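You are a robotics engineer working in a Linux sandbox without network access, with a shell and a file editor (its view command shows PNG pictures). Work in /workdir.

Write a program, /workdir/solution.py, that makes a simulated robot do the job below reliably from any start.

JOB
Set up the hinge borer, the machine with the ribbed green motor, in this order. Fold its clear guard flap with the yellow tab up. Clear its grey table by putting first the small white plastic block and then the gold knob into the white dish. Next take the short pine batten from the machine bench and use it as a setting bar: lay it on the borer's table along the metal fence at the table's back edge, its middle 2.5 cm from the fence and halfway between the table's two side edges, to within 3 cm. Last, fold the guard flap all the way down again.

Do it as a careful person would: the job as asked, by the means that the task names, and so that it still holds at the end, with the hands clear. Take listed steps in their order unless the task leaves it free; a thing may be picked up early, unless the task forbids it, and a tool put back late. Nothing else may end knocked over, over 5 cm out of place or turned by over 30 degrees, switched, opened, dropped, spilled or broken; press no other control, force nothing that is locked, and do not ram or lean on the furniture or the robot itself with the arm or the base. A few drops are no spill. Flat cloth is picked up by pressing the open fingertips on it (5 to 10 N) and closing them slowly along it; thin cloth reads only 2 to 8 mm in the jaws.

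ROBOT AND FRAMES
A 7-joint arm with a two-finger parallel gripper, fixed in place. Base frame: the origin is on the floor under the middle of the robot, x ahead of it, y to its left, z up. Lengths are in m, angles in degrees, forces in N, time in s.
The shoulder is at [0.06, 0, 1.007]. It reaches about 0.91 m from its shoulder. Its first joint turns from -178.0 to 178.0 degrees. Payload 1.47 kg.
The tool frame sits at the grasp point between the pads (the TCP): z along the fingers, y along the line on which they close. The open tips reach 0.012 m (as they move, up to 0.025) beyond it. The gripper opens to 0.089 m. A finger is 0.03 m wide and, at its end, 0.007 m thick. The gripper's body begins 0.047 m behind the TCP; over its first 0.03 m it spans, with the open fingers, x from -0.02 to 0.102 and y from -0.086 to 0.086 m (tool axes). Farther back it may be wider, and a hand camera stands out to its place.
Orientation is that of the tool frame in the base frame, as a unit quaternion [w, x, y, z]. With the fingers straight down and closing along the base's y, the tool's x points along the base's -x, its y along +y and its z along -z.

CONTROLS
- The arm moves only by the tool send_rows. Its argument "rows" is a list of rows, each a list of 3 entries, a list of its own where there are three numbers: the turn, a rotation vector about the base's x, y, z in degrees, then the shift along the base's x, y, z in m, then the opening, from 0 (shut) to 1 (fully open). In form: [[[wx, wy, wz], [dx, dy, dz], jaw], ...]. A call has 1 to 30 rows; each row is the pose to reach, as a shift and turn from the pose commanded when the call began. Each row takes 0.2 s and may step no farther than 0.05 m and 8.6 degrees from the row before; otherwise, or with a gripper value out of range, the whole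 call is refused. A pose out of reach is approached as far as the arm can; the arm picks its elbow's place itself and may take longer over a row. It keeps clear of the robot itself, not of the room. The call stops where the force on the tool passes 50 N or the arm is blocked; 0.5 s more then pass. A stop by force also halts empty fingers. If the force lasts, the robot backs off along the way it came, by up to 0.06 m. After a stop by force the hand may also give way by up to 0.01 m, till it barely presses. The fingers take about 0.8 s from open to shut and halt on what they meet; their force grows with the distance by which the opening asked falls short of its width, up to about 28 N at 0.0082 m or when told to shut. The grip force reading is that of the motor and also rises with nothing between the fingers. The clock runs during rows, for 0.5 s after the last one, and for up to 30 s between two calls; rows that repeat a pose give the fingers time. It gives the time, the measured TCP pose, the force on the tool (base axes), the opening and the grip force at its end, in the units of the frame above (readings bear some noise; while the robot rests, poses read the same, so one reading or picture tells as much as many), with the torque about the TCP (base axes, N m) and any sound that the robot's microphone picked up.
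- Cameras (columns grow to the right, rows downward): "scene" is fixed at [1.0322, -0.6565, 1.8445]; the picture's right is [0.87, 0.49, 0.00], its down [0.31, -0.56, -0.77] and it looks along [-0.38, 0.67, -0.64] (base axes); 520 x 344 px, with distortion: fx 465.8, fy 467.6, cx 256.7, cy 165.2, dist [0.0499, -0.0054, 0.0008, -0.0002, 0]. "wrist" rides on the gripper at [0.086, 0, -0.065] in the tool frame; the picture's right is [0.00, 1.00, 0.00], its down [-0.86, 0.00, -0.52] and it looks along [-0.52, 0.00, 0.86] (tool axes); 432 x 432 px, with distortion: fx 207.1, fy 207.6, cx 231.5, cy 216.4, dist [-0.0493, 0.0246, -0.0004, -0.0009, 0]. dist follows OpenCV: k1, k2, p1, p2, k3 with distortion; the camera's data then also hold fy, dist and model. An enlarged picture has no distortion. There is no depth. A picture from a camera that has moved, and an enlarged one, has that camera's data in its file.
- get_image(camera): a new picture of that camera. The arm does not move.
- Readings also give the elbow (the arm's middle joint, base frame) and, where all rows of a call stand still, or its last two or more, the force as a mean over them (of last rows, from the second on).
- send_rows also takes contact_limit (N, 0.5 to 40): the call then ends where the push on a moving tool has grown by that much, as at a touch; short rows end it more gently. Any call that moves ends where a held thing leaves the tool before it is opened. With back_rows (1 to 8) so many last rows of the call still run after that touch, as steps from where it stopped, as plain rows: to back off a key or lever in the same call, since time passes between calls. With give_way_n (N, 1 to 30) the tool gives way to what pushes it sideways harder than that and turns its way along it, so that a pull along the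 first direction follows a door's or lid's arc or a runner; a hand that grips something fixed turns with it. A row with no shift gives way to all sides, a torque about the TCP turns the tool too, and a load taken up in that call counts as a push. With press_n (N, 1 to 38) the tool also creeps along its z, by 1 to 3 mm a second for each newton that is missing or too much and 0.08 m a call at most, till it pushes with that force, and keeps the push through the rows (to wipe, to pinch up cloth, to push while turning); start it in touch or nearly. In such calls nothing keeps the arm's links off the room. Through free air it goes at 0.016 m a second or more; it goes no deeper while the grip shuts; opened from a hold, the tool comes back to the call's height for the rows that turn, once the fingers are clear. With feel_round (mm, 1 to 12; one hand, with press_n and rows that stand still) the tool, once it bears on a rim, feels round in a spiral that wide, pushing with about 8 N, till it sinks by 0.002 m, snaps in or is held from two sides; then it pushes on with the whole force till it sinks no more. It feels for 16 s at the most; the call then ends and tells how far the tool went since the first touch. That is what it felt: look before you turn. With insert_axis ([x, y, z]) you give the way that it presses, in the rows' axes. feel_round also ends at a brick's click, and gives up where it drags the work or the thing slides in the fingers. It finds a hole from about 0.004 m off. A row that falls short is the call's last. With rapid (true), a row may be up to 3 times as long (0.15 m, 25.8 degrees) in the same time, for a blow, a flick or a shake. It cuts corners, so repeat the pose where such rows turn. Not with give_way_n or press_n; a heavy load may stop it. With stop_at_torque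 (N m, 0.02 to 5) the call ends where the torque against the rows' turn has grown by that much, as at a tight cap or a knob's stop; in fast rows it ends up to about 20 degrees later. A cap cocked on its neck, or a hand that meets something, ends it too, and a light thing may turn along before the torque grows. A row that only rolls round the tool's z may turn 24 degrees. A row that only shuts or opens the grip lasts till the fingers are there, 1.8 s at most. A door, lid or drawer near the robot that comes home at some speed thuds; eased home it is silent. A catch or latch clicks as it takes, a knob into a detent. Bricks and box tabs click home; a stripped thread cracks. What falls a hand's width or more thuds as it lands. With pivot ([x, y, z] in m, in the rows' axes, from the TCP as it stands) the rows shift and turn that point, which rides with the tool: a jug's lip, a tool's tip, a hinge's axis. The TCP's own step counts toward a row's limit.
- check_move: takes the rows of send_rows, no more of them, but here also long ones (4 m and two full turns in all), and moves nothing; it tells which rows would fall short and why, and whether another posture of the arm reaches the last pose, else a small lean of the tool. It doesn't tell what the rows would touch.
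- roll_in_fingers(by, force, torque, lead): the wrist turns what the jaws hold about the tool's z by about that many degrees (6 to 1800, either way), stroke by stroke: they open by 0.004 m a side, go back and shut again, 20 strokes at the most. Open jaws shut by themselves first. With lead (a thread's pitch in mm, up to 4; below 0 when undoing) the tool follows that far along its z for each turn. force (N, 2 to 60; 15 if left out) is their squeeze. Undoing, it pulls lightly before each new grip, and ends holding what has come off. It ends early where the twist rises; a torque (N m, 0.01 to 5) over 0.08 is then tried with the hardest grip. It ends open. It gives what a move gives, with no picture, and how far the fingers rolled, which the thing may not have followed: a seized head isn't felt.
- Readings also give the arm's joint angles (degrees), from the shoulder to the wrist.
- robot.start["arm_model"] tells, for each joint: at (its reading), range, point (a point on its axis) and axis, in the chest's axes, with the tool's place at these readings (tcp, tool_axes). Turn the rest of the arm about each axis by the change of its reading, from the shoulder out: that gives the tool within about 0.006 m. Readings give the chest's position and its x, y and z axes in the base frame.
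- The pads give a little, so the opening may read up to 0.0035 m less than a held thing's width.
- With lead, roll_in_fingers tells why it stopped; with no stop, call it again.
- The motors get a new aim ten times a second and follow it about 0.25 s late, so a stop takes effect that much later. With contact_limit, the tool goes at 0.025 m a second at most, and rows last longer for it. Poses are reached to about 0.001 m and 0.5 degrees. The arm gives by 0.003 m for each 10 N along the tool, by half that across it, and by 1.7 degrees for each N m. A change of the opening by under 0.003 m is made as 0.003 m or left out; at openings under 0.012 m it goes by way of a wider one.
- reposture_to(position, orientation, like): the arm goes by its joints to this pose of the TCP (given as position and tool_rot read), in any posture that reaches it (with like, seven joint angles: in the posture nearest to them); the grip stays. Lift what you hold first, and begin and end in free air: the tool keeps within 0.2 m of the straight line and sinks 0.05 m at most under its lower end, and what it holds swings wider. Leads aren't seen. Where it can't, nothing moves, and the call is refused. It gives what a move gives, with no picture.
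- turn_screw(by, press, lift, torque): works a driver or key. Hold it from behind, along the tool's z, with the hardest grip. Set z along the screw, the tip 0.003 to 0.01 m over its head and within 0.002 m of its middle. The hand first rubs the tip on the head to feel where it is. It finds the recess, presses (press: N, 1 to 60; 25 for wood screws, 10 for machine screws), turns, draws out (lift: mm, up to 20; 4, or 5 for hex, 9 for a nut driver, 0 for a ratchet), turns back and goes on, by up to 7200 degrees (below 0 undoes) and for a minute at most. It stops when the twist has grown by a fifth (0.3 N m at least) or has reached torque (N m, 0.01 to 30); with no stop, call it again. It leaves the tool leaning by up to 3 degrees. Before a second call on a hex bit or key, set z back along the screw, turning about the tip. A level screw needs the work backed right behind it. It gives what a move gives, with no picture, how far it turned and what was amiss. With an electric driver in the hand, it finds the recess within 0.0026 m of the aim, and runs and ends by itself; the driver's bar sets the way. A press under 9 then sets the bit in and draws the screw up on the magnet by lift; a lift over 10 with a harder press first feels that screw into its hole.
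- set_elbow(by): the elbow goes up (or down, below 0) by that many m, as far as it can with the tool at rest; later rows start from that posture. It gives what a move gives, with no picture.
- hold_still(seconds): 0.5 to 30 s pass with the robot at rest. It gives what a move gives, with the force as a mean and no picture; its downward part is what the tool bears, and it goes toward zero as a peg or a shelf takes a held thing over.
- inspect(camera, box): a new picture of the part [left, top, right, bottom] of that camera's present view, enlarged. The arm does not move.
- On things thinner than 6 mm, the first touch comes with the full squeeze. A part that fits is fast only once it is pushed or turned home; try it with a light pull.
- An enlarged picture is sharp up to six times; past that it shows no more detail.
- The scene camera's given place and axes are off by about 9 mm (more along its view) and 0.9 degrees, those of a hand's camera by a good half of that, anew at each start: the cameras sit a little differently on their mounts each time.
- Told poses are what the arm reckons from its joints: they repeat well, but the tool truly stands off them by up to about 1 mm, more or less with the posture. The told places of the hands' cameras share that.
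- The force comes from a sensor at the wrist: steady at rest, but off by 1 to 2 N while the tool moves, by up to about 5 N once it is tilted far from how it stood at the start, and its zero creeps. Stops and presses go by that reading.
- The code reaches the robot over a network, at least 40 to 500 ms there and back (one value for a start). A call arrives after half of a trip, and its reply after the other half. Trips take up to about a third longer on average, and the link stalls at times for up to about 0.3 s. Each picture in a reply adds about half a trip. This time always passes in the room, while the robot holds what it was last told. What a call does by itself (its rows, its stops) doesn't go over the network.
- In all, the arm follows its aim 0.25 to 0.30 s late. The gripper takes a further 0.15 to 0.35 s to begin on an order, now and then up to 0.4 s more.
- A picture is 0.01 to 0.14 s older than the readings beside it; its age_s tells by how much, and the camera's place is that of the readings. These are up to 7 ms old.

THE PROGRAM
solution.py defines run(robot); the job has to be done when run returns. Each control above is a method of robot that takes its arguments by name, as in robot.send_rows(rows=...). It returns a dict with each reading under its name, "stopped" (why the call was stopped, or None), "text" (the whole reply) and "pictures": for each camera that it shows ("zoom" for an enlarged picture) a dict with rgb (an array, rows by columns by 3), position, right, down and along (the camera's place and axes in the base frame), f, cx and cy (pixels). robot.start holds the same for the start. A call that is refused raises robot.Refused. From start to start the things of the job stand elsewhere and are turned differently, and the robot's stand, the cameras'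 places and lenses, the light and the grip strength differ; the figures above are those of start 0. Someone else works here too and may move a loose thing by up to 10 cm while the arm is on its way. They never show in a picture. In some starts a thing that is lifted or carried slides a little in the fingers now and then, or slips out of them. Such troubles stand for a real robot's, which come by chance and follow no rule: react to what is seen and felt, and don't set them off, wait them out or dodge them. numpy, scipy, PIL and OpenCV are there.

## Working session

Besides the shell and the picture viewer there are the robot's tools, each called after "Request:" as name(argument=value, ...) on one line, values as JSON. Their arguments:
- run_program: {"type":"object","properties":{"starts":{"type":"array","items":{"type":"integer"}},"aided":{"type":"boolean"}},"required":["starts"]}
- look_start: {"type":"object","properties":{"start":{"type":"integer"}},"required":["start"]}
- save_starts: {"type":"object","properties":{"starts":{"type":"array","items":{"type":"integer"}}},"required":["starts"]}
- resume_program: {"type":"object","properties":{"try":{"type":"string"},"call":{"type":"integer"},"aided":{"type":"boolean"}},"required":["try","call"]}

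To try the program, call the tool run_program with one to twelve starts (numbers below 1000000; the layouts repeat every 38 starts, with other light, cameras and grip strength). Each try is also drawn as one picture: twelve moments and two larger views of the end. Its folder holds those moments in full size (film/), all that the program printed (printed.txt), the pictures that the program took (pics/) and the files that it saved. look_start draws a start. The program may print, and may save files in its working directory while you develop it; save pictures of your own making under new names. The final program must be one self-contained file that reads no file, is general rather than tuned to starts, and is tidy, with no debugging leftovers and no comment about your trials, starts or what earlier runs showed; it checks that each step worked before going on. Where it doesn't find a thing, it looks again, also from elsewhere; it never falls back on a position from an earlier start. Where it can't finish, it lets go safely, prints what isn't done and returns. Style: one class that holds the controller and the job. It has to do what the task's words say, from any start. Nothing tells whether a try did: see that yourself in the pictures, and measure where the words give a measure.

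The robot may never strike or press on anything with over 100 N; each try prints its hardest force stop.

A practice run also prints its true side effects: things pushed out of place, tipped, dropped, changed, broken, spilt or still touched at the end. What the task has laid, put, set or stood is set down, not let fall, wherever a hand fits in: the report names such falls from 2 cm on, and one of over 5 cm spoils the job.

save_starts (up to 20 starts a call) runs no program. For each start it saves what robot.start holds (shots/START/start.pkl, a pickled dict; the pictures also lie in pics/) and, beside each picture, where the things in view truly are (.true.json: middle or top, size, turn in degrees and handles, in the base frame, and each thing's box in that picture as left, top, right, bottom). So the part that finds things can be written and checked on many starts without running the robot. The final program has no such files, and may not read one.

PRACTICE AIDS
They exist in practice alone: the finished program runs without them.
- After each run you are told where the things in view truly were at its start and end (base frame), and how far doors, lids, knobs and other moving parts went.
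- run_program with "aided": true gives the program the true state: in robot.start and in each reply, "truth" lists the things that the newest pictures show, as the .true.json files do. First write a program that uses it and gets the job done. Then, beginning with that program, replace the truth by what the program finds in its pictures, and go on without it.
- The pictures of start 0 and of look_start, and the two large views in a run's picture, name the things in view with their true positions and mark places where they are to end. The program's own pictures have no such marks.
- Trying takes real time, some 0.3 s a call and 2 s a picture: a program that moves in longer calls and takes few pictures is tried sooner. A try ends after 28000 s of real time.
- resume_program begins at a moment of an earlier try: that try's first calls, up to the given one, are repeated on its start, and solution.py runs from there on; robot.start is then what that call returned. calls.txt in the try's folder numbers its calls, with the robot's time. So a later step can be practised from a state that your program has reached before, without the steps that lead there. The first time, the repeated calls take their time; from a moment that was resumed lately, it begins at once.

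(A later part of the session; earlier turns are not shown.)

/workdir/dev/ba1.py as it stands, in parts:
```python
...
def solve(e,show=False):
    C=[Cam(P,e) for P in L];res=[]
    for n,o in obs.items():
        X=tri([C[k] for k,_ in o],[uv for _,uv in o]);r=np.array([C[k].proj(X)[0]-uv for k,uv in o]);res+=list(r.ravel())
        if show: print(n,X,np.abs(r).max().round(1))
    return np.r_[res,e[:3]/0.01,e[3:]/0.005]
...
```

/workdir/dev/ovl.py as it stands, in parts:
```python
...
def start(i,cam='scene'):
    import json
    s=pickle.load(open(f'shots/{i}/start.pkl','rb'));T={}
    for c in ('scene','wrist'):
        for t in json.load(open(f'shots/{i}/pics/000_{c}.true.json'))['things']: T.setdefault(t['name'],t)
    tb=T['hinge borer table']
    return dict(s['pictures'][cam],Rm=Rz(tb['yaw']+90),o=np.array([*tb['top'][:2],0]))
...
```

View /workdir/dev/t.png

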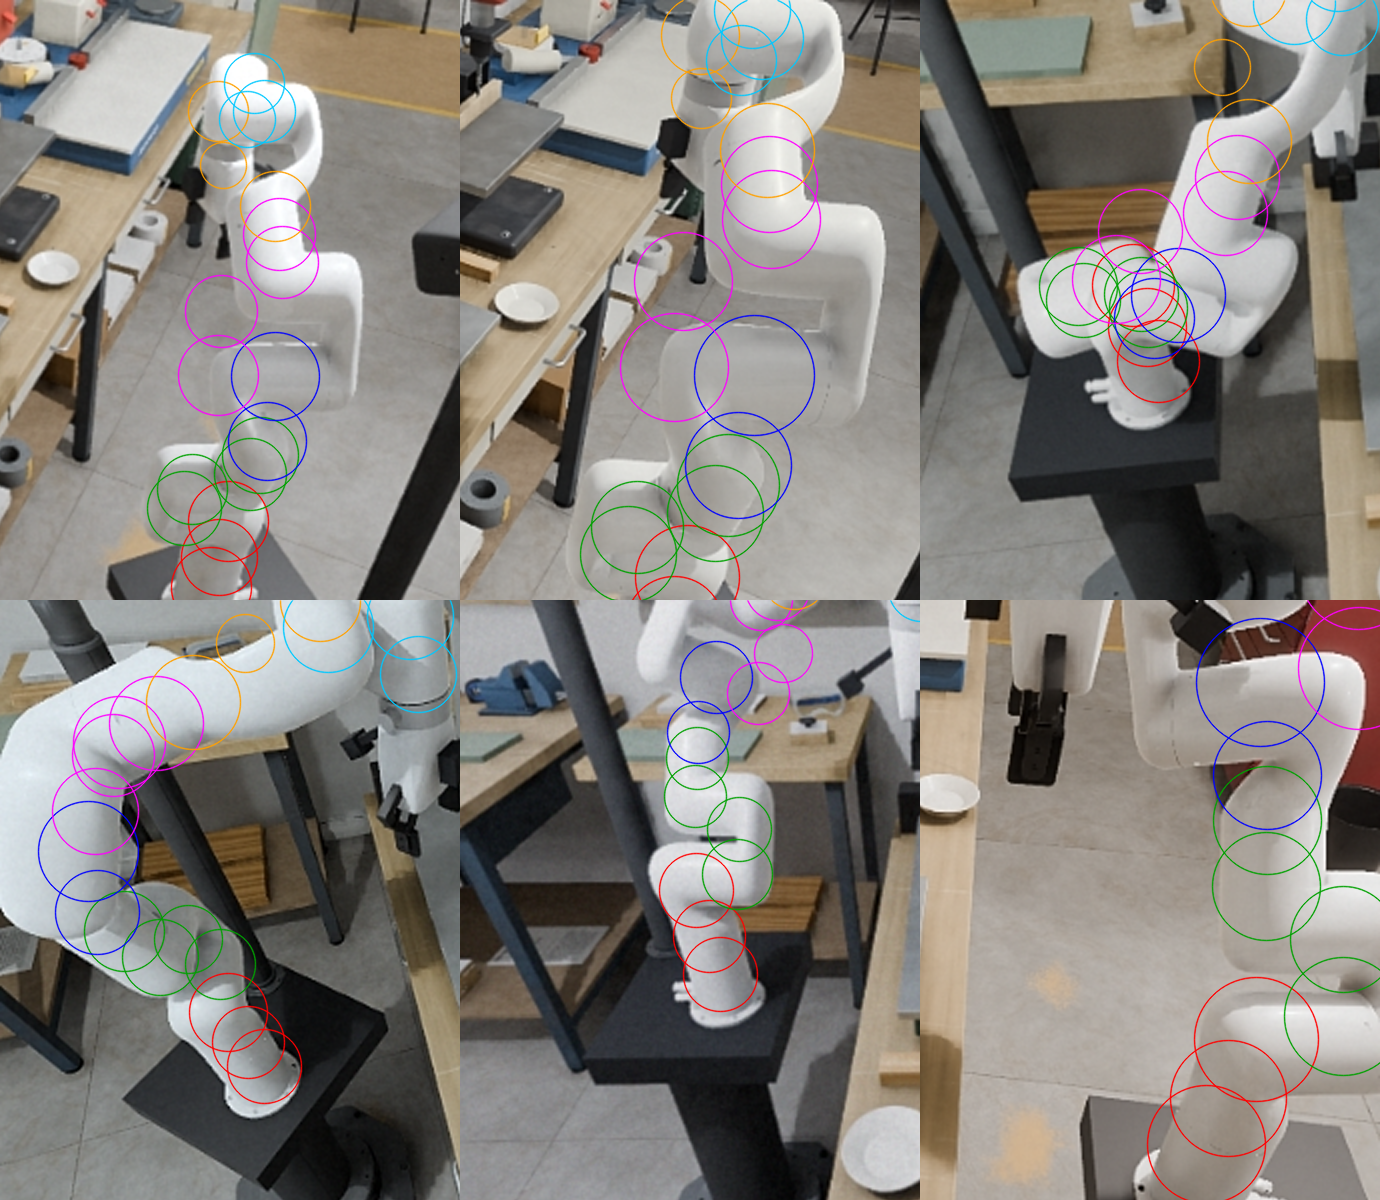

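```bash
cd /workdir; mkdir -p src; cat > src/a_head.py <<'E'
"""Set up the hinge borer: guard up, clear the table, lay the setting bar, guard down.

All planning is done in the borer's frame: x points from the operator to the fence, y runs
along the fence to the left, z is the height over the floor, and the spindle stands at y = 0.
Where that frame lies, and where the loose things are, is found in the pictures.
"""
from itertools import product

import cv2
import numpy as np
from scipy.ndimage import map_coordinates
from scipy.optimize import least_squares
from scipy.spatial.transform import Rotation

# ---- The workshop, as boxes (x0, x1, y0, y1, z0, z1) in the borer's frame ----
BENCH_Z, TABLE_Z, FENCE_X = 0.88, 0.94, 0.100
FIXTURES = {
    "bench": (-0.258, 0.47, -2.0, 0.423, 0.70, BENCH_Z),
    "table": (-0.177, FENCE_X, -0.29, 0.29, 0.925, TABLE_Z),
    "foot": (-0.165, 0.36, -0.28, 0.28, 0.88, 0.925),
    "fence": (FENCE_X, 0.128, -0.29, 0.29, 0.925, 0.965),
    "stop": (0.046, FENCE_X, 0.200, 0.225, 0.94, 0.965),
    "head": (0.018, 0.22, -0.07, 0.07, 1.105, 1.18),
    "spindle": (0.060, 0.096, -0.018, 0.018, 1.015, 1.105),
    "motor": (0.020, 0.14, -0.06, 0.06, 1.18, 1.40),
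    "columns": (0.20, 0.32, -0.15, 0.15, 0.925, 1.52),
    "hood": (0.135, 0.26, 0.02, 0.16, 0.925, 1.03),
    "switch box": (0.143, 0.23, -0.277, -0.163, 0.925, 1.082),
    "switch": (0.115, 0.143, -0.22, -0.19, 0.99, 1.02),
    "feed lever": (-0.06, 0.28, -0.19, -0.12, 1.42, 1.65),
    "black case": (-0.225, -0.10, 0.31, 0.39, 0.88, 0.985),
    "drill foot": (-0.09, 0.30, -0.75, -0.51, 0.88, 0.916),
    "drill table": (-0.057, 0.16, -0.81, -0.46, 1.028, 1.05),
    "drill fence": (0.045, 0.125, -0.81, -0.46, 1.05, 1.09),
    "drill quill": (0.0, 0.32, -0.68, -0.58, 0.916, 1.32),
    "drill guard": (-0.10, 0.02, -0.70, -0.56, 1.23, 1.29),
    "drill head": (-0.05, 0.45, -0.73, -0.54, 1.31, 1.60),
    "wall": (0.46, 0.60, -2.0, 1.0, 0.0, 2.5),
    "side wall": (-1.5, 0.60, 0.50, 0.70, 0.0, 2.5),
}
HINGE = np.array([0.012, 0.0, 1.105])       # the guard turns about y through this point
GUARD_UP = 100.0
GUARD_PARTS = {"guard": (0.010, 0.014, -0.06, 0.06, 1.047, 1.105),      # as it hangs down
               "tab": (-0.009, 0.031, -0.025, 0.025, 1.047, 1.055)}
TAB_GRIP = np.array([-0.002, 0.0, 1.051])
SIZES = {"block": (0.020, 0.042, 0.020), "knob": (0.026, 0.026, 0.025),
         "dish": (0.110, 0.110, 0.024), "batten": (0.290, 0.034, 0.028)}
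BATTEN_GOAL = np.array([FENCE_X - 0.025, 0.0])

# ---- The robot ----
FULL_OPEN = 0.089
# Spheres (link, x, y, z, radius) round the arm as it stands straight up, in the chest's axes.
ARM_SPHERES = np.array([
    (1, 0.06, 0.075, 0.0, 0.055), (1, 0.06, 0.07, 0.09, 0.055), (1, 0.06, 0.0, 0.12, 0.05),
    (1, 0.06, 0.0, 0.19, 0.05), (2, 0.1125, 0.01, 0.293, 0.055), (3, 0.1125, -0.07, 0.293, 0.052),
    (3, 0.075, -0.07, 0.345, 0.05), (3, 0.04, -0.06, 0.39, 0.05), (3, 0.035, 0.0, 0.40, 0.048),
    (3, 0.035, 0.0, 0.45, 0.045), (4, 0.035, -0.005, 0.495, 0.045), (4, 0.035, -0.055, 0.54, 0.04),
    (4, 0.035, -0.065, 0.59, 0.04), (4, 0.035, -0.06, 0.6355, 0.045), (5, 0.035, 0.0, 0.6355, 0.047),
    (5, 0.0, 0.0, 0.635, 0.047), (5, -0.041, 0.0, 0.625, 0.047), (5, -0.015, 0.0, 0.675, 0.042),
    (5, -0.041, 0.0, 0.68, 0.04)])
# Spheres (x, y, z, radius) round the arm's column and the camera mast, in the chest's axes.
COLUMN_SPHERES = np.array([(0.06, 0.0, z, 0.068) for z in (0.0, -0.07, -0.14, -0.21)])
MAST_SPHERES = np.array([(-0.10, 0.18, z, 0.05) for z in np.arange(-0.25, 0.42, 0.05)]
                        + [(-0.08, 0.17, 0.47, 0.11)])
# The hand's rigid parts in the tool frame: centre, half size, turn about y.
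HAND_PARTS = [((0.0, 0.0, -0.0635), (0.026, 0.051, 0.0165), 0), ((0.0, 0.0, -0.115), (0.036, 0.051, 0.035), 0),
              ((0.0, -0.008, -0.165), (0.037, 0.045, 0.015), 0), ((-0.044, 0.0, -0.098), (0.011, 0.018, 0.018), 0),
              ((0.091, 0.0, -0.083), (0.012, 0.012, 0.012), -31), ((0.058, 0.0, -0.106), (0.027, 0.005, 0.005), -33)]
UP = np.array([0.0, 0.0, 1.0])


def turn(axis, degrees):
    """Rotation matrix about the axis 'x', 'y' or 'z'."""
    return Rotation.from_euler(axis, degrees, degrees=True).as_matrix()


def aim(heading, pitch, roll=0.0):
    """Tool axes: fingers `pitch` off straight down towards `heading`; camera ahead at roll 0."""
    return turn("z", heading) @ turn("y", -pitch) @ np.diag([1.0, -1.0, -1.0]) @ turn("z", roll)


def unit(vectors):
    return vectors / (np.linalg.norm(vectors, axis=-1, keepdims=True) + 1e-12)


def box(bounds):
    """Centre, axes and half size of an upright box."""
    low, high = np.array(bounds[::2]), np.array(bounds[1::2])
    return (low + high) / 2, np.eye(3), (high - low) / 2


def stack(boxes):
    return tuple(np.array(part, float) for part in zip(*boxes))


def point_gaps(points, boxes):
    """Distances from points (..., 3) to each of the stacked boxes: (..., boxes)."""
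    centres, axes, halves = boxes
    local = points.reshape(-1, 3) @ axes.transpose(1, 0, 2).reshape(3, -1)
    local = local.reshape(points.shape[:-1] + centres.shape) - np.einsum("bi,bij->bj", centres, axes)
    return np.linalg.norm(np.maximum(np.abs(local) - halves, 0.0), axis=-1)


def box_gaps(a, b):
    """Widest separating gap between the boxes of two stacks, pair by pair; below 0 they overlap."""
    (centre_a, axes_a, half_a), (centre_b, axes_b, half_b) = a, b
    r = axes_a.transpose(0, 2, 1) @ axes_b
    t = np.einsum("ki,kij->kj", centre_b - centre_a, axes_a)
    s, n1, n2 = np.abs(r), [1, 2, 0], [2, 0, 1]
    face_a = np.abs(t) - half_a - np.einsum("kij,kj->ki", s, half_b)
    face_b = np.abs(np.einsum("ki,kij->kj", t, r)) - half_b - np.einsum("ki,kij->kj", half_a, s)
    edge = (np.abs(t[:, n2, None] * r[:, n1] - t[:, n1, None] * r[:, n2])
            - half_a[:, n1, None] * s[:, n2] - half_a[:, n2, None] * s[:, n1]
            - half_b[:, None, n1] * s[:, :, n2] - half_b[:, None, n2] * s[:, :, n1])
    edge = np.where(s < 0.999, edge / np.sqrt(np.maximum(1 - r * r, 1e-3)), -1.0)
    return np.maximum(np.maximum(face_a.max(1), face_b.max(1)), edge.max((1, 2)))


def sample_path(path, step=0.01, degrees=5.0):
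    """Positions and axes along straight legs through the poses of a path, both ends included."""
    places, axes = [np.asarray(path[0][0], float)[None]], [path[0][1][None]]
    for (p0, r0), (p1, r1) in zip(path, path[1:]):
        swing = Rotation.from_matrix(r1 @ r0.T).as_rotvec()
        count = np.ceil(max(np.linalg.norm(np.subtract(p1, p0)) / step, np.degrees(np.linalg.norm(swing)) / degrees, 1))
        share = np.arange(1, count + 1)[:, None] / count
        places.append(p0 + share * np.subtract(p1, p0))
        axes.append(Rotation.from_rotvec(share * swing).as_matrix() @ r0)
    return np.concatenate(places), np.concatenate(axes)


def tip_reach(width):
    """How far the fingertips stand beyond the TCP at this opening."""
    return np.sqrt(0.055 ** 2 - (width / 2 - 0.008) ** 2) - 0.0295


def hand_boxes(width):
    """The hand at this opening, as boxes in the tool frame."""
    boxes = [(centre, turn("y", angle), half) for centre, half, angle in HAND_PARTS]
    tip, y = tip_reach(width), width / 2
    knuckle = np.array([np.interp(width, (0, 0.049, 0.089), values)
                        for values in ((0.046, 0.067, 0.080), (-0.040, -0.050, -0.068))])
    link = knuckle - (y + 0.011, tip - 0.043)
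    middle = knuckle - link / 2
    for side in (1, -1):
        boxes += [((0, side * (y + 0.0035), tip - 0.02), np.eye(3), (0.015, 0.0035, 0.02)),
                  ((0, side * (y + 0.010), tip - 0.022), np.eye(3), (0.009, 0.004, 0.016)),
                  ((0, side * (y + 0.010), tip - 0.046), np.eye(3), (0.015, 0.009, 0.009)),
                  ((0, side * middle[0], middle[1]), turn("x", side * np.degrees(np.arctan2(link[1], link[0]))),
                   (0.009, np.linalg.norm(link) / 2 + 0.004, 0.007))]
    return boxes


E
cat > src/c_motion.py <<'E'
class BorerSetup:
    """The controller and the job."""

    def __init__(self, robot):
        self.robot = robot
        self.reading = robot.start
        self.random = np.random.default_rng(0)
        self.origin, self.axes = np.zeros(3), np.eye(3)     # the borer's frame in the base frame
        self.width = FULL_OPEN                              # the opening last asked for
        self.guard = 0.0                                    # the guard's angle
        self.things = {}                                    # name: (centre, axes) as last seen
        self.held = None                                    # (name, centre, axes) in the tool frame
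        self.mount = np.zeros(6)                            # the hand camera's mounting error
        self.read_arm_model()

    # ---------------------------------------------------------------- the arm's kinematics

    def read_arm_model(self):
        """Turn the told arm back to its zero posture."""
        model = self.robot.start["arm_model"]
        self.chest = np.array(self.robot.start["chest position"])
        self.limits = np.array(model["range"])
        rotation, shift = np.eye(3), np.zeros(3)
        self.joints = []
        for angle, point, axis in zip(model["at"], model["point"], model["axis"]):
            point, axis = rotation @ point + shift, unit(rotation @ axis)
            self.joints.append((point, axis, np.cross(np.eye(3), axis)))
            back = Rotation.from_rotvec(-angle * axis, degrees=True).as_matrix()
            rotation, shift = back @ rotation, back @ (shift - point) + point
        self.zero_tool = (rotation @ model["tcp"] + shift,
                          Rotation.from_matrix(rotation @ np.transpose(model["tool_axes"])).as_matrix())

    def chain(self, postures):
        """Link frames, TCP poses and Jacobians of a batch of postures, in the borer's frame."""
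        angles = np.radians(postures)[:, :, None, None]
        rotation = np.broadcast_to(self.axes.T, (len(postures), 3, 3))
        shift = np.broadcast_to((self.chest - self.origin) @ self.axes, (len(postures), 3))
        links, pivots, spins = [], [], []
        for k, (point, axis, skew) in enumerate(self.joints):
            pivots.append(rotation @ point + shift)
            spins.append(rotation @ axis)
            rotation = rotation @ (np.eye(3) + np.sin(angles[:, k]) * skew + (1 - np.cos(angles[:, k])) * (skew @ skew))
            shift = pivots[-1] - rotation @ point
            links.append((rotation, shift))
        places = rotation @ self.zero_tool[0] + shift
        spins = np.stack(spins, 1)
        jacobians = np.concatenate([np.cross(spins, places[:, None] - np.stack(pivots, 1)), spins], 2)
        return links, places, rotation @ self.zero_tool[1], jacobians.transpose(0, 2, 1)

    def reach(self, postures, place, axes, rounds):
        """Move each posture to a tool pose by the least joint motion; also give the miss."""
        for done in range(rounds + 1):
            _, places, tools, jacobians = self.chain(postures)
            error = np.hstack([place - places, Rotation.from_matrix(axes @ tools.transpose(0, 2, 1)).as_rotvec()])
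            if done == rounds:
                return postures, np.linalg.norm(error * (1, 1, 1, 0.2, 0.2, 0.2), axis=1)
            square = jacobians @ jacobians.transpose(0, 2, 1) + 2e-5 * np.eye(6)
            step = np.einsum("nij,ni->nj", jacobians, np.linalg.solve(square, error[..., None])[..., 0])
            step *= np.minimum(1.0, 0.5 / (np.abs(step).max(1, keepdims=True) + 1e-9))
            postures = postures + np.degrees(step)

    def follow(self, postures, path):
        """The postures that rows along a path lead to, and how much room the arm has on the way.

        The room is below 0 where the arm cannot go that way.
        """
        trail, alive = [], np.arange(len(postures))
        postures, room = postures.copy(), np.full(len(postures), 1.0)
        for place, axes in zip(*sample_path(path, 0.025, 8.0)):
            if len(alive):
                moved, miss = self.reach(postures[alive], place, axes, 2)
                sound = (miss < 0.001) & (np.abs(moved - postures[alive]).max(1) < 25)
                room[alive] = np.minimum(room[alive], np.where(sound, self.arm_room(moved), -1.0))
                postures[alive] = moved
                alive = alive[room[alive] > 0]
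            trail.append(postures.copy())
        return np.array(trail), room

    def plan_posture(self, path):
        """The best posture to begin a path in, with its cost; None if no posture gets through."""
        place, axes = path[0]
        local = self.origin + self.axes @ place - self.chest
        seeds = self.random.uniform((-80, -60, -100, 50, -170, -40, -170), (80, 50, 100, 150, 170, 140, 170), (90, 7))
        seeds[:, 0] += np.degrees(np.arctan2(local[1], local[0]))
        seeds[:15] = self.posture + self.random.normal(0, 15, (15, 7))
        seeds[0] = self.posture
        postures, miss = self.reach(seeds, place, axes, 22)
        postures = (postures[miss < 0.001] + 180) % 360 - 180
        if not len(postures):
            return None
        trail, room = self.follow(postures, path)
        cost = (2.0 * (1 - np.minimum(room, 0.04) / 0.04) ** 2 + np.abs(postures - self.posture).sum(1) / 600
                + np.abs(trail[:, :, 2]).max(0) / 300)
        best = np.argmin(np.where(room > 0, cost, np.inf))
        return (postures[best], cost[best]) if room[best] > 0 else None

    # ---------------------------------------------------------------- clearances

    def obstacles(self, without=()):
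        """Everything known to stand about, as named boxes."""
        boxes = {name: box(bounds) for name, bounds in FIXTURES.items()}
        swing = turn("y", self.guard)
        for name, bounds in GUARD_PARTS.items():
            centre, _, half = box(bounds)
            boxes[name] = (HINGE + swing @ (centre - HINGE), swing, half)
        for name, (centre, axes) in self.things.items():
            if name == "dish":
                for k in range(12):
                    spoke = turn("z", 30 * k)
                    boxes[f"dish {k}"] = (centre + spoke @ (0.0425, 0, -0.003), spoke @ turn("y", -42), (0.018, 0.014, 0.002))
            else:
                boxes[name] = (centre, axes, np.array(SIZES[name]) / 2)
        return {name: shape for name, shape in boxes.items() if name not in without}

    def gaps(self, parts, places, axes, without=()):
        """The least gap (0.03 at most) between each obstacle and parts that ride on the tool."""
        named = self.obstacles(without)
        world, (centres, turns, halves) = stack(named.values()), stack(parts)
        centres = places[:, None] + np.einsum("nij,pj->npi", axes, centres)
        pose, part, other = np.nonzero(point_gaps(centres, world) < np.linalg.norm(halves, axis=1)[:, None] + 0.03)
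        least = np.full(len(named), 0.03)
        if len(pose):
            np.minimum.at(least, other, box_gaps((centres[pose, part], axes[pose] @ turns[part], halves[part]),
                                                 tuple(item[other] for item in world)))
        return dict(zip(named, least))

    def hand_room(self, path, width, without=(), load=None):
        """The least gap that the hand and its load keep along a path.

        The level tops are known well, so a small gap over them counts as wide.
        """
        places, axes = sample_path(path, 0.008, 4.0)
        parts = hand_boxes(width)
        if load:
            parts.append((load[1], load[2], np.array(SIZES[load[0]]) / 2))
            without = (*without, load[0])
        gaps = self.gaps(parts, places, axes, without)
        for top in ("table", "bench"):
            if gaps.get(top, 0) > 0.001:
                gaps[top] = self.gaps(parts, places + 0.02 * UP, axes, without)[top] if gaps[top] < 0.03 else 0.03
        return min(gaps.values())

    def arm_room(self, postures):
        """How far each posture keeps from the room, from the robot itself and from its limits."""
        links, places, tools, _ = self.chain(postures)
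        spheres = np.stack([links[int(s[0])][0] @ s[1:4] + links[int(s[0])][1] for s in ARM_SPHERES]
                           + [places + tools @ p for p in ((0, 0, -0.1), (0.09, 0, -0.08), (0, 0, -0.02))], 1)
        radii = np.append(ARM_SPHERES[:, 4], (0.06, 0.025, 0.06))

        def apart(group, centres, sizes):
            span = np.linalg.norm(spheres[:, group, None] - centres, axis=-1)
            return (span - radii[group, None] - sizes).min((1, 2))

        def fixed(table):
            return (self.chest + table[:, :3] - self.origin) @ self.axes, table[:, 3]

        world = stack(self.obstacles(self.things).values())
        rooms = [(point_gaps(spheres[:, 4:19], world).min(2) - radii[4:19]).min(1) - 0.012,
                 apart(slice(0, 22), *fixed(MAST_SPHERES)) - 0.01,
                 apart(slice(10, 22), *fixed(COLUMN_SPHERES)) - 0.01,
                 apart(slice(11, 22), spheres[:, None, :4], radii[:4]) - 0.005,
                 apart(slice(19, 22), spheres[:, None, 4:13], radii[4:13]) - 0.005,
                 (np.minimum(postures - self.limits[:, 0], self.limits[:, 1] - postures).min(1) - 6) * 0.0012,
                 np.minimum(postures[:, 3] - 33, 166 - postures[:, 3]) * 0.002]
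        return np.min(rooms, axis=0)

    # ---------------------------------------------------------------- moving

    @property
    def posture(self):
        return np.array(self.reading["joint angles"], float)

    @property
    def pose(self):
        w, x, y, z = self.reading["tool_rot"]
        return ((np.array(self.reading["position"]) - self.origin) @ self.axes,
                self.axes.T @ Rotation.from_quat((x, y, z, w)).as_matrix())

    def glide(self, path, step=0.03, **options):
        """Run rows through the poses of a path; tell whether the tool got to its end."""
        places, axes = sample_path([self.pose, *path], step, min(7.0, 2 + 250 * step))
        for first in range(1, len(places), 30):
            place, tool = self.pose
            shifts = (places[first:first + 30] - place) @ self.axes.T
            swings = Rotation.from_matrix(axes[first:first + 30] @ tool.T).as_rotvec(degrees=True) @ self.axes.T
            jaw = min(1.0, self.width / FULL_OPEN)
            self.reading = self.robot.send_rows(
                rows=[[swing.tolist(), shift.tolist(), jaw] for swing, shift in zip(swings, shifts)], **options)
            if self.reading["stopped"] or np.linalg.norm(self.pose[0] - places[first:first + 30][-1]) > 0.01:
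                return False
        return True

    def set_jaws(self, width):
        """Open or shut the fingers where they stand; give the opening that they come to."""
        self.width = width
        self.reading = self.robot.send_rows(rows=[[[0, 0, 0], [0, 0, 0], min(1.0, width / FULL_OPEN)]] * 3)
        return self.reading["opening"]

    def swing_is_free(self, start, goal, hand_need, arm_need):
        """Whether the straight way in joint space between two postures is clear."""
        postures = np.linspace(start, goal, int(np.abs(goal - start).max() / 3) + 2)
        if self.arm_room(postures).min() < arm_need:
            return False
        _, places, axes, _ = self.chain(postures)
        width = self.reading["opening"]
        return self.hand_room(list(zip(places, axes)), width, load=self.held) >= hand_need

    def find_route(self, goal):
        """Postures that lead from the present one to the goal: two trees grown until they meet."""
        ends = np.array([self.posture, goal])
        _, places, axes, _ = self.chain(ends)
        needs = (min([0.022] + [self.hand_room([pose], self.reading["opening"], load=self.held) - 0.003
                                for pose in zip(places, axes)]),
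                 min(0.012, self.arm_room(ends).min() - 0.006))
        route = list(ends) if self.swing_is_free(*ends, *needs) else None
        trees = [[[ends[0]]], [[ends[1]]]]
        for attempt in range(1500):
            if route:
                break
            grown, other = trees[attempt % 2], trees[1 - attempt % 2]
            target = ends[0] + self.random.random() * (ends[1] - ends[0]) + self.random.normal(0, 20 + attempt / 20, 7)
            branch = min(grown, key=lambda way: np.linalg.norm(way[-1] - target))
            node = branch[-1] + (target - branch[-1]) * min(1.0, 30 / np.abs(target - branch[-1]).max())
            if self.swing_is_free(branch[-1], node, *needs):
                grown.append(branch + [node])
                facing = min(other, key=lambda way: np.linalg.norm(way[-1] - node))
                if self.swing_is_free(node, facing[-1], *needs):
                    route = (grown[-1] + facing[::-1])[::1 if attempt % 2 == 0 else -1]
        if not route:
            return None
        short, at = [route[0]], 0
        while at < len(route) - 1:
            at = next(k for k in range(len(route) - 1, at, -1)
                      if k == at + 1 or self.swing_is_free(route[at], route[k], *needs))
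            short.append(route[at])
        return short

    def travel(self, goal):
        """Go to a posture by the joints, in short steps that keep to the checked route."""
        for _ in range(3):
            route = self.find_route(goal)
            if route is None:
                return False
            steps = np.vstack([np.linspace(a, b, int(np.abs((b - a) * (1, 1, 1, 1, 1, 1, 0.5)).max() / 45) + 2)[1:]
                               for a, b in zip(route, route[1:])])
            _, places, axes, _ = self.chain(steps)
            for posture, place, tool in zip(steps, places, axes):
                x, y, z, w = Rotation.from_matrix(self.axes @ tool).as_quat().tolist()
                try:
                    self.reading = self.robot.reposture_to(position=(self.origin + self.axes @ place).tolist(),
                                                           orientation=[w, x, y, z], like=posture.tolist())
                except self.robot.Refused:
                    return False
                if self.reading["stopped"] or np.abs(self.posture - posture).max() > 8:
                    break
            else:
                return True
        return False

E
cat > dev/dbg.py <<'E'


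# ---- development wrapper (not part of the solution) ----
import pickle, time
np.set_printoptions(precision=4, suppress=True, linewidth=200)
class Spy:
    def __init__(s, robot, verbose=True):
        s.r = robot; s.start = robot.start; s.Refused = robot.Refused; s.job = None; s.n = 0; s.truth = {}; s.pics = []; s.verbose = verbose
        s.eat(robot.start)
    def eat(s, r):
        for t in r.get('truth') or []: s.truth[t['name']] = t
    def __getattr__(s, name):
        f = getattr(s.r, name)
        def g(**kw):
            s.n += 1
            try: r = f(**kw)
            except s.Refused as e:
                print(s.n, name, 'REFUSED', e); raise
            s.eat(r); j = s.job
            if name in ('get_image', 'inspect'):
                P = dict(r['pictures']['zoom' if name == 'inspect' else kw['camera']], cam=kw['camera'], n=s.n, truth=r.get('truth'), reading={k: v for k, v in j.reading.items() if k not in ('pictures', 'text', 'truth')}, guard=j.guard, held=j.held, o=j.origin, Rm=j.axes, mount=j.mount.copy(), things=dict(j.things))
                s.pics.append(P)
            elif 'position' in r and s.verbose:
                old = j.reading; j.reading = r; p, R = j.pose; j.reading = old
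                extra = {k: v for k, v in kw.items() if k not in ('rows', 'position', 'orientation', 'like')}
                dq = np.abs(np.array(kw['like']) - r['joint angles']).max().round(1) if 'like' in kw else ''
                snd = [l for l in r['text'].split('\n') if l.split(':')[0] not in ('time','position','tool_rot','contact_force','moment','opening','grasp_force','joint angles','elbow','chest position','chest axes','joints allow a turn about the tool\'s z of','stopped')]
                print(s.n, name[:4], f"t{r['time']:.0f}", p, 'z', R[:, 2].round(2), 'F', (np.array(r['contact_force']) @ j.axes).round(1), 'op', r['opening'], r['grasp_force'], 'q', np.round(r['joint angles']).astype(int).tolist(), dq, extra or '', r['stopped'] or '', snd or '')
            return r
        return g
    def true_frame(s):
        tb = s.truth['hinge borer table']
        return np.array([*tb['top'][:2], 0.]), turn('z', tb['yaw'] + 90)
    def true_things(s):
        j = s.job; out = {}
        for n, k in (('corner block', 'block'), ('door knob', 'knob'), ('trinket dish', 'dish'), ('pine batten', 'batten')):
            if n in s.truth:
                t = s.truth[n]; out[k] = ((np.array(t['centre']) - j.origin) @ j.axes, j.axes.T @ turn('z', t['yaw']))
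        return out
    def save(s): pickle.dump(s.pics, open('log.pkl', 'wb'))
def aided(robot):
    s = Spy(robot); j = BorerSetup(s); s.job = j
    j.origin, j.axes = s.true_frame(); j.things = s.true_things()
    return s, j
E
cat > dev/e4.py <<'E'
def run(robot):
    s,j=aided(robot)
    def to(path):
        t=time.time();pl=j.plan_posture(path);print('plan',pl,time.time()-t);t=time.time()
        assert j.travel(pl[0])
    def touch(d,L,tag):
        p,R=j.pose; j.glide([(p+L*np.array(d,float),R)],0.001,contact_limit=2.5); pp=j.pose[0]
        F=np.array(j.reading['contact_force'])@j.axes
        print('==TOUCH',tag,pp,F,j.reading['opening'],'model',{k:round(float(v),4) for k,v in j.gaps(hand_boxes(j.reading['opening']),pp[None],j.pose[1][None]).items() if v<.012})
        j.glide([(p,R)],0.005)
    to([(np.array([-.12,0,1.05]),aim(0,0)),(np.array([-.12,0,.95]),aim(0,0))])
    for w in (.089,.05,.026,0.003):
        j.glide([(np.array([-.12,0,.975]),aim(0,0))]); j.set_jaws(w); touch([0,0,-1],.028,f'tip {w}')
    j.glide([(np.array([-.12,0,1.05]),aim(0,0))]); j.set_jaws(.04)
    # flap
    def fl(a):
        pitch=np.interp(a,[0,100],[85,45]);R=aim(0,pitch)
        return (HINGE+turn('y',a)@(TAB_GRIP-HINGE)-R@[-.005,0,tip_reach(.05)-.006],R)
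    arc=[fl(a) for a in np.linspace(0,101,21)]
    pre=(arc[0][0]-.06*arc[0][1][:,2],arc[0][1]);post=(arc[-1][0]-.05*arc[-1][1][:,2],arc[-1][1])
    j.set_jaws(.075)
    to([pre]+arc+[post]);j.glide([pre]);s.get_image(camera='wrist');j.glide(arc[:1],.005,contact_limit=5);s.get_image(camera='wrist');j.set_jaws(0.04);s.get_image(camera='wrist')
    for k in range(1,21,4):
        j.glide(arc[k:k+4],.005);s.get_image(camera='wrist');print(s.truth['hinge borer guard']['now'])
    j.set_jaws(.075);j.glide([post],.01);s.get_image(camera='wrist');print(s.truth['hinge borer guard']);j.guard=100
    s.inspect(camera='scene',box=[140,130,260,210])
    j.set_jaws(.04)
    # side box on table, camera on head
    path=[(np.array([-.08,-.12,1.03]),aim(0,80)),(np.array([0.0,-.12,.99]),aim(0,80))]
    to(path);j.glide(path);touch([0,0,-1],.035,'side box')
    j.glide([(np.array([0.05,-.12,.968]),aim(0,69))],.01);j.glide([(np.array([0.05,-.12,.9655]),aim(0,69)),(np.array([0.06,-.05,.9655]),aim(0,69))],.004,contact_limit=3)
    touch([0,0,1],.025,'cam-head')
    j.glide([(np.array([0.06,0,.9655]),aim(0,69))],.004,contact_limit=3);touch([1,0,0],.014,'cam-spindle')
    j.glide([(np.array([0.06,-.05,.9655]),aim(0,69)),(np.array([0.05,-.12,.9655]),aim(0,69))],.004,contact_limit=3)
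    s.save()
E
cat src/a_head.py src/c_motion.py dev/dbg.py dev/e4.py > solution.py
```

```text
(no output)
```

Request:
run_program(starts=[15], aided=true)

```text
start 15: the program ran to its end; ended at 117 s after 60 calls; force stops 0; side effects: hinge borer head is still touched; picture: runs/007_start15/film.png
truly, at the start (base frame, m): hinge borer guard middle [0.577, 0.0, 1.071], turned to -0.0 degrees (shut 0.0, open 100.0); corner block middle [0.607, -0.169, 0.95], turned 154.0 degrees; trinket dish middle [0.383, -0.551, 0.892], turned -76.0 degrees; door knob middle [0.554, 0.158, 0.952], turned 134.0 degrees; pine batten middle [0.646, -0.409, 0.894], turned -180.0 degrees; hinge borer table top [0.567, 0.0, 0.94], turned -90.0 degrees; hinge borer spindle middle [0.645, 0.0, 1.058], turned to 0.0 degrees (shut 0.0, open 360.0); hinge borer head middle [0.726, 0.0, 1.193], slid to -0.0 (shut 0.0, open 0.075)
truly, at the end (base frame, m): hinge borer guard middle [0.546, 0.0, 1.113], turned to 99.8 degrees (shut 0.0, open 100.0); trinket dish middle [0.383, -0.551, 0.892], turned -76.0 degrees; door knob middle [0.554, 0.158, 0.952], turned 134.0 degrees; pine batten middle [0.646, -0.409, 0.894], turned -180.0 degrees; hinge borer table top [0.567, 0.0, 0.94], turned -90.0 degrees; hinge borer spindle middle [0.645, 0.0, 1.058], turned to 0.0 degrees (shut 0.0, open 360.0); hinge borer switch middle [0.697, -0.205, 1.004], turned to -0.0 degrees (shut 0.0, open 50.0); hinge borer head middle [0.726, 0.0, 1.193], slid to -0.0 (shut 0.0, open 0.075)
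truly, parts that move: hinge borer guard turns from 0 (shut) to 100 (open) degrees: -0 at the start, -0 to 100 on the way, 99.8 at the end; hinge borer spindle turns from 0 (shut) to 360 (open) degrees: 0 at the start, 0 to 0 on the way, 0 at the end; hinge borer head slides from 0 (shut) to 75 (open) mm: -0 at the start, -0 to -0 on the way, -0 at the end; spare bits drawer slides from 0 (shut) to 338 (open) mm: 0 at the start, 0 to 0 on the way, 0 at the end; hinge borer switch turns from 0 (shut) to 50 (open) degrees: -0 at the start, -0 to -0 on the way, -0 at the end
]    
54 send t100 [ 0.0558 -0.0811  0.9651] z [ 0.94 -0.   -0.35] F [ 0.2 -2.6 -4.1] op 0.0397 0.1 q [80, -88, -88, 137, -145, 42, 66]  {'contact_limit': 3} stopped in row 14: the force on the tool changed by as much as was asked; the commanded pose now lies on the row's line, as far along as the tool got ["stopped in row 14: the force on the tool changed by as much as was asked; the commanded pose now lies on the row's line, as far along as the tool got"]
55 send t106 [ 0.0556 -0.0814  0.9905] z [ 0.93 -0.   -0.35] F [ 0.  -2.6 -3.4] op 0.0397 0.1 q [80, -86, -84, 137, -140, 43, 65]  {'contact_limit': 2.5}  
==TOUCH cam-head [ 0.0556 -0.0814  0.9905] [ 0.  -2.6 -3.4] 0.0397 model {'head': -0.0, 'guard': 0.0098}
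56 send t108 [ 0.0564 -0.0803  0.9643] z [ 0.93 -0.   -0.35] F [-0.4 -3.9 -2.9] op 0.0397 0.0 q [80, -88, -88, 137, -145, 42, 66]    
57 send t110 [ 0.056  -0.0801  0.9642] z [ 0.93  0.   -0.36] F [-0.1 -2.8 -3.5] op 0.0397 0.1 q [80, -88, -88, 137, -145, 42, 66]  {'contact_limit': 3} stopped in row 3: the force on the tool changed by as much as was asked; the commanded pose now lies on the row's line, as far along as the tool got ["stopped in row 3: the force on the tool changed by as much as was asked; the commanded pose now lies on the row's line, as far along as the tool got"]
58 send t114 [ 0.0697 -0.08    0.965 ] z [ 0.93  0.   -0.36] F [ 0.  -2.6 -3.5] op 0.0397 0.0 q [83, -88, -88, 134, -145, 42, 66]  {'contact_limit': 2.5} stopped in row 14: the force on the tool changed by as much as was asked; the commanded pose now lies on the row's line, as far along as the tool got ["stopped in row 14: the force on the tool changed by as much as was asked; the commanded pose now lies on the row's line, as far along as the tool got"]
==TOUCH cam-spindle [ 0.0697 -0.08    0.965 ] [ 0.  -2.6 -3.5] 0.0397 model {'table': 0.0019, 'fence': 0.004, 'head': 0.0083, 'block': 0.0112}
59 send t115 [ 0.0559 -0.0808  0.9638] z [ 0.93  0.   -0.36] F [ 0.1 -3.9 -4.1] op 0.0397 0.0 q [80, -88, -88, 137, -145, 42, 66]    
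60 send t116 [ 0.0558 -0.0804  0.9642] z [ 0.93  0.   -0.36] F [ 0.7 -3.7 -3.1] op 0.0397 0.0 q [80, -88, -88, 137, -145, 42, 66]  {'contact_limit': 3} stopped in row 2: the force on the tool changed by as much as was asked; the commanded pose now lies on the row's line, as far along as the tool got ["stopped in row 2: the force on the tool changed by as much as was asked; the commanded pose now lies on the row's line, as far along as the tool got"]
```

```bash
cd /workdir; cut -c1-215 runs/007_start15/printed.txt | head -66
```

```text
plan (array([ 41.1908, -22.422 , -34.3001, 121.1948, -12.704 ,  77.9214,  11.6576]), np.float64(0.7035563289871936)) 0.04109978675842285
1 repo t2 [-0.1756  0.0611  1.2158] z [ 0.05 -0.05 -1.  ] F [ 0.1 -0.3  0.3] op 0.0888 0.1 q [70, -30, -35, 96, -22, 108, -61] 0.4   
2 repo t5 [-0.1199  0.      1.0494] z [-0.  0. -1.] F [ 0.3  0.1 -0.1] op 0.0888 0.0 q [40, -22, -33, 121, -12, 78, 11] 1.4   
3 send t6 [-0.1201 -0.0002  0.9759] z [ 0.  0. -1.] F [0.2 0.2 0.2] op 0.0888 0.1 q [38, -20, -35, 132, -12, 65, 11]    
4 send t8 [-0.1202 -0.0002  0.9758] z [ 0.  0. -1.] F [0.1 0.2 0.1] op 0.0888 0.1 q [38, -20, -35, 132, -12, 65, 11]    ['mean force: [0.07, 0.16, 0.19]']
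5 send t14 [-0.1199  0.      0.9518] z [ 0.  0. -1.] F [0.  0.4 0.9] op 0.0888 0.0 q [38, -18, -36, 135, -12, 61, 10]  {'contact_limit': 2.5} stopped in row 28: the force on the tool changed by as much as was asked;
==TOUCH tip 0.089 [-0.1199  0.      0.9518] [0.  0.4 0.9] 0.0888 model {'table': 0.0, 'tab': 0.0085}
6 send t16 [-0.1203  0.0002  0.976 ] z [ 0.01  0.   -1.  ] F [ 0.4  0.2 -0.1] op 0.0888 0.0 q [38, -20, -34, 132, -12, 65, 10]    
7 send t17 [-0.1204 -0.0003  0.9743] z [-0.  0. -1.] F [ 0.1  0.4 -0.1] op 0.0888 0.0 q [38, -20, -34, 132, -12, 65, 10]    
8 send t19 [-0.1201 -0.0007  0.9746] z [-0.01  0.   -1.  ] F [0.1 0.2 0. ] op 0.05 0.0 q [38, -20, -34, 132, -12, 65, 10]    ['mean force: [0.19, 0.16, 0.15]']
9 send t23 [-0.1195 -0.0005  0.9626] z [-0.01  0.   -1.  ] F [-0.1  0.3  0.6] op 0.05 0.2 q [38, -19, -35, 133, -12, 63, 10]  {'contact_limit': 2.5} stopped in row 15: the force on the tool changed by as much as was
==TOUCH tip 0.05 [-0.1195 -0.0005  0.9626] [-0.1  0.3  0.6] 0.05 model {'table': -0.0003, 'tab': 0.0025}
10 send t24 [-0.1209 -0.0006  0.9744] z [-0.  0. -1.] F [ 0.5  0.2 -0.1] op 0.05 0.1 q [38, -20, -34, 132, -12, 65, 10]    
11 send t25 [-0.1197 -0.0006  0.9754] z [ 0.  0. -1.] F [0.5 0.2 0. ] op 0.05 0.1 q [38, -20, -34, 132, -12, 65, 10]    
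12 send t27 [-0.1199 -0.0005  0.9754] z [ 0.  0. -1.] F [ 0.3  0.3 -0.1] op 0.0259 0.2 q [38, -20, -34, 132, -12, 65, 10]    ['mean force: [0.26, 0.22, -0.08]']
13 send t31 [-0.1195 -0.0003  0.9648] z [ 0.  0. -1.] F [0.  0.  0.4] op 0.0259 0.1 q [37, -19, -34, 133, -12, 63, 10]  {'contact_limit': 2.5} stopped in row 13: the force on the tool changed by as much as was asked
==TOUCH tip 0.026 [-0.1195 -0.0003  0.9648] [0.  0.  0.4] 0.0259 model {'table': -0.0006, 'tab': 0.0034}
14 send t32 [-0.12   -0.0007  0.9752] z [ 0.01  0.   -1.  ] F [ 0.1  0.3 -0.1] op 0.0259 0.0 q [37, -20, -34, 132, -12, 65, 10]    
15 send t33 [-0.1201  0.0007  0.9751] z [-0.   -0.01 -1.  ] F [ 0.2 -0.1  0.1] op 0.0259 0.1 q [37, -19, -34, 132, -12, 65, 10]    
16 send t35 [-0.12    0.0007  0.9751] z [-0.   -0.01 -1.  ] F [0.3 0.  0. ] op 0.0041 0.0 q [37, -19, -34, 132, -12, 65, 10]    ['mean force: [0.26, -0.01, 0.03]']
17 send t39 [-0.1201  0.0007  0.9645] z [-0.   -0.01 -1.  ] F [0.  0.  0.9] op 0.0041 0.1 q [37, -19, -34, 133, -12, 63, 10]  {'contact_limit': 2.5} stopped in row 14: the force on the tool changed by as much as was
==TOUCH tip 0.003 [-0.1201  0.0007  0.9645] [0.  0.  0.9] 0.0041 model {'table': -0.0008, 'tab': 0.0033}
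18 send t40 [-0.1201  0.0007  0.9748] z [-0.   -0.01 -1.  ] F [0.3 0.2 0. ] op 0.0041 0.1 q [37, -19, -33, 132, -12, 65, 10]    
19 send t42 [-0.1204  0.0002  1.0502] z [ 0.  0. -1.] F [ 0.1  0.2 -0.2] op 0.0041 0.1 q [36, -22, -30, 121, -11, 77, 10]    
20 send t44 [-0.1203  0.0001  1.0502] z [ 0.  0. -1.] F [0.2 0.1 0. ] op 0.04 0.0 q [36, -22, -30, 121, -11, 77, 10]    ['mean force: [0.22, 0.09, -0.03]']
21 send t46 [-0.1203  0.0001  1.0502] z [ 0.  0. -1.] F [0.3 0.1 0. ] op 0.0748 0.0 q [36, -22, -30, 121, -11, 77, 10]    ['mean force: [0.23, 0.1, -0.02]']
plan (array([  44.6114,  -57.33  ,  -50.7432,  162.587 , -158.3322,   33.3648,  121.0935]), np.float64(2.268366496538101)) 0.06077933311462402
22 repo t48 [-0.0789 -0.0775  1.1408] z [ 0.41 -0.43 -0.8 ] F [ 0.4 -2.5  0. ] op 0.0748 0.1 q [37, -32, -25, 125, -47, 70, 38] 2.8   
23 repo t50 [-0.0623 -0.0962  1.2927] z [ 0.76 -0.59 -0.28] F [ 0.  -4.2 -1.5] op 0.0748 0.0 q [42, -43, -23, 128, -86, 64, 67] 1.2   
24 repo t51 [-0.1142 -0.0612  1.447 ] z [ 0.82 -0.45  0.36] F [-0.9 -4.4 -3.1] op 0.0748 0.1 q [44, -54, -19, 131, -124, 57, 98] 2.0   
25 repo t53 [-0.0782  0.0005  1.0625] z [ 1.    0.   -0.09] F [-0.4 -2.7 -4. ] op 0.0748 0.1 q [46, -58, -52, 163, -158, 34, 120] 1.6   
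26 send t54 [-0.0779 -0.0009  1.0629] z [ 1.   -0.   -0.09] F [-0.3 -2.6 -4. ] op 0.0748 0.0 q [45, -58, -52, 163, -158, 34, 119]    
28 send t58 [-0.0184  0.0002  1.057 ] z [ 1.    0.   -0.09] F [-0.3 -2.7 -4.1] op 0.0748 0.0 q [60, -49, -62, 153, -163, 38, 125]  {'contact_limit': 5}  
30 send t60 [-0.0186 -0.0002  1.0571] z [ 1.   -0.   -0.09] F [-0.1 -5.7 -4.1] op 0.05 26.7 q [60, -49, -62, 153, -163, 38, 125]    ['mean force: [-0.63, -3.6, -4.08]']
32 send t63 [-0.0345 -0.0003  1.0661] z [ 0.97 -0.   -0.23] F [ 2.1 -3.8 -7.6] op 0.05 27.4 q [51, -46, -53, 151, -145, 27, 115]    
19.5
34 send t66 [-0.0481 -0.0001  1.082 ] z [ 0.93 -0.01 -0.37] F [ -3.   -8.7 -10.3] op 0.05 27.2 q [37, -40, -41, 148, -122, 14, 100]    
40.7
36 send t68 [-0.0556 -0.0002  1.1014] z [ 0.87  0.   -0.49] F [-6.4 -7.  -9.7] op 0.05 27.2 q [25, -40, -32, 151, -75, 10, 57]    
61.3
38 send t72 [-0.0549 -0.0002  1.1279] z [ 0.79  0.   -0.61] F [-9.6 -7.  -6.3] op 0.05 26.6 q [38, -45, -34, 145, -55, 28, 40]    
86.9
40 send t74 [-0.0497 -0.0002  1.1422] z [ 0.7   0.   -0.72] F [-16.2  -8.2  -8.5] op 0.05 27.3 q [44, -42, -35, 136, -45, 42, 32]    
100.0
42 send t78 [-0.0497 -0.0002  1.1421] z [ 0.7  -0.   -0.72] F [ 0.3 -1.4 -2.1] op 0.0745 0.1 q [44, -42, -34, 136, -45, 42, 32]    ['mean force: [0.61, -2.23, -2.64]']
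43 send t79 [-0.0766  0.0007  1.1851] z [ 0.73  0.01 -0.68] F [ 0.3 -1.7 -2.4] op 0.0748 0.1 q [42, -48, -29, 135, -43, 47, 31]    
{'name': 'hinge borer guard', 'centre': [0.546, 0.0, 1.113], 'handles': [[0.528, 0.0, 1.128]], 'moves': 'turns', 'axis': [0.0, 1.0, 0.0], 'pivot': [0.579, 0.0, 1.105], 'now': 100.0, 'shut_open': [0.0, 100.0]}
46 send t82 [-0.0765  0.001   1.1841] z [ 0.73  0.01 -0.68] F [ 0.3 -1.8 -2.5] op 0.0397 0.2 q [42, -48, -29, 135, -43, 47, 31]    ['mean force: [0.37, -1.73, -2.48]']
plan (array([  45.5631,  -88.8492,  -82.9831,  156.4172, -144.6647,   24.9973,   63.1795]), np.float64(1.5641770765181353)) 0.033141136169433594
47 repo t84 [-0.0943 -0.1239  1.268 ] z [ 0.95 -0.09 -0.31] F [ 0.  -2.8 -3.5] op 0.0397 0.0 q [31, -60, -36, 139, -61, 26, 27] 11.8   
48 repo t86 [-0.0917 -0.1855  1.1478] z [ 0.95 -0.14 -0.27] F [ 0.1 -3.  -3. ] op 0.0397 0.0 q [28, -58, -58, 146, -102, 8, 52] 17.1   
49 repo t88 [-0.0797 -0.1191  1.0304] z [ 0.98  0.   -0.18] F [-0.2 -2.6 -3.9] op 0.0397 0.1 q [46, -89, -83, 156, -144, 25, 62] 0.8   
50 send t90 [-0.0003 -0.1204  0.9892] z [ 0.98  0.   -0.18] F [-0.1 -2.6 -3.8] op 0.0397 0.0 q [64, -95, -90, 144, -156, 32, 64]    
51 send t93 [-0.0004 -0.1209  0.9791] z [ 0.98 -0.   -0.18] F [ 0.  -2.6 -3.5] op 0.0397 0.1 q [64, -96, -92, 144, -158, 32, 64]  {'contact_limit': 2.5} stopped in row 13: the force on the tool changed by as much as
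==TOUCH side box [-0.0004 -0.1209  0.9791] [ 0.  -2.6 -3.5] 0.0397 model {'table': -0.0009}
52 send t95 [-0.0003 -0.1205  0.9899] z [ 0.99  0.   -0.17] F [-0.1 -2.9 -3.7] op 0.0397 0.1 q [64, -96, -90, 144, -157, 32, 64]    
53 send t97 [ 0.0501 -0.1192  0.9679] z [ 0.93  0.   -0.36] F [-0.2 -2.2 -3.4] op 0.0397 0.1 q [76, -87, -88, 135, -141, 36, 60]    
54 send t100 [ 0.0558 -0.0811  0.9651] z [ 0.94 -0.   -0.35] F [ 0.2 -2.6 -4.1] op 0.0397 0.1 q [80, -88, -88, 137, -145, 42, 66]  {'contact_limit': 3} stopped in row 14: the force on the tool changed by as much as 
55 send t106 [ 0.0556 -0.0814  0.9905] z [ 0.93 -0.   -0.35] F [ 0.  -2.6 -3.4] op 0.0397 0.1 q [80, -86, -84, 137, -140, 43, 65]  {'contact_limit': 2.5}  
==TOUCH cam-head [ 0.0556 -0.0814  0.9905] [ 0.  -2.6 -3.4] 0.0397 model {'head': -0.0, 'guard': 0.0098}
56 send t108 [ 0.0564 -0.0803  0.9643] z [ 0.93 -0.   -0.35] F [-0.4 -3.9 -2.9] op 0.0397 0.0 q [80, -88, -88, 137, -145, 42, 66]    
57 send t110 [ 0.056  -0.0801  0.9642] z [ 0.93  0.   -0.36] F [-0.1 -2.8 -3.5] op 0.0397 0.1 q [80, -88, -88, 137, -145, 42, 66]  {'contact_limit': 3} stopped in row 3: the force on the tool changed by as much as w
58 send t114 [ 0.0697 -0.08    0.965 ] z [ 0.93  0.   -0.36] F [ 0.  -2.6 -3.5] op 0.0397 0.0 q [83, -88, -88, 134, -145, 42, 66]  {'contact_limit': 2.5} stopped in row 14: the force on the tool changed by as much a
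==TOUCH cam-spindle [ 0.0697 -0.08    0.965 ] [ 0.  -2.6 -3.5] 0.0397 model {'table': 0.0019, 'fence': 0.004, 'head': 0.0083, 'block': 0.0112}
59 send t115 [ 0.0559 -0.0808  0.9638] z [ 0.93  0.   -0.36] F [ 0.1 -3.9 -4.1] op 0.0397 0.0 q [80, -88, -88, 137, -145, 42, 66]    
60 send t116 [ 0.0558 -0.0804  0.9642] z [ 0.93  0.   -0.36] F [ 0.7 -3.7 -3.1] op 0.0397 0.0 q [80, -88, -88, 137, -145, 42, 66]  {'contact_limit': 3} stopped in row 2: the force on the tool changed by as much as w
```

```bash
cd /workdir; python3 - <<'E'
s=open('dev/dbg.py').read()
s=s.replace("extra or '', r['stopped'] or '', snd or '')","extra or '', (r['stopped'] or '')[:60], [l for l in snd if not l.startswith(('stopped','mean force'))] or '')")
s+='''
def to(j, path):
    pl = j.plan_posture(path)
    if pl is None: print('NO PLAN', path[0][0]); return False
    ok = j.travel(pl[0])
    if not ok: print('NO TRAVEL')
    return ok
def touch(j, d, L, tag):
    p, R = j.pose; j.glide([(p + L * np.array(d, float), R)], 0.0012, contact_limit=2.5); pp = j.pose[0]
    print('==TOUCH', tag, pp, bool(j.reading['stopped']), 'model', {k: round(float(v), 4) for k, v in j.gaps(hand_boxes(j.reading['opening']), pp[None], j.pose[1][None]).items() if v < .012})
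    j.glide([(p, R)], 0.005)
'''
open('dev/dbg.py','w').write(s)
E
cat > dev/e5.py <<'E'
def run(robot):
    s,j=aided(robot); s.verbose=False
    A=np.array
    j.set_jaws(.01)
    def probe(pre,p,R,d,L,tag):
        path=[(A(pre),R),(A(p),R),(A(p)+L*A(d),R)]
        if to(j,path):
            j.glide(path[:2],.01); touch(j,d,L,tag); j.glide(path[:1],.01)
    probe([.02,-.13,1.06],[.045,-.068,1.065],aim(65,105),[0,0,1],.035,'finger-head bottom')
    probe([-.0,-.14,1.13],[.04,-.11,1.13],aim(65,90),[0,1,0],.03,'finger-head side')
    probe([-.07,.0,1.15],[-.03,0,1.15],aim(0,80),[1,0,0],.035,'finger-head front')
    for pitch in (60,90,111):
        R=aim(0,pitch,180);h=max(-(R@A([x,0,z]))[2] for x,z in ((.108,-.0875),(.0965,-.067),(.087,-.099)))
        probe([-.08,.1,.94+h+.05],[-.06,.1,.94+h+.02],R,[0,0,-1],.026,f'cam-table {pitch} h={h:.4f}')
    probe([-.03,-.06,1.03],[.02,-.03,1.028],aim(40,80,0),[1,1,0],.03,'finger-cutter') if 0 else 0
E
cat src/a_head.py src/c_motion.py dev/dbg.py dev/e5.py > solution.py
```

```text
(no output)
```

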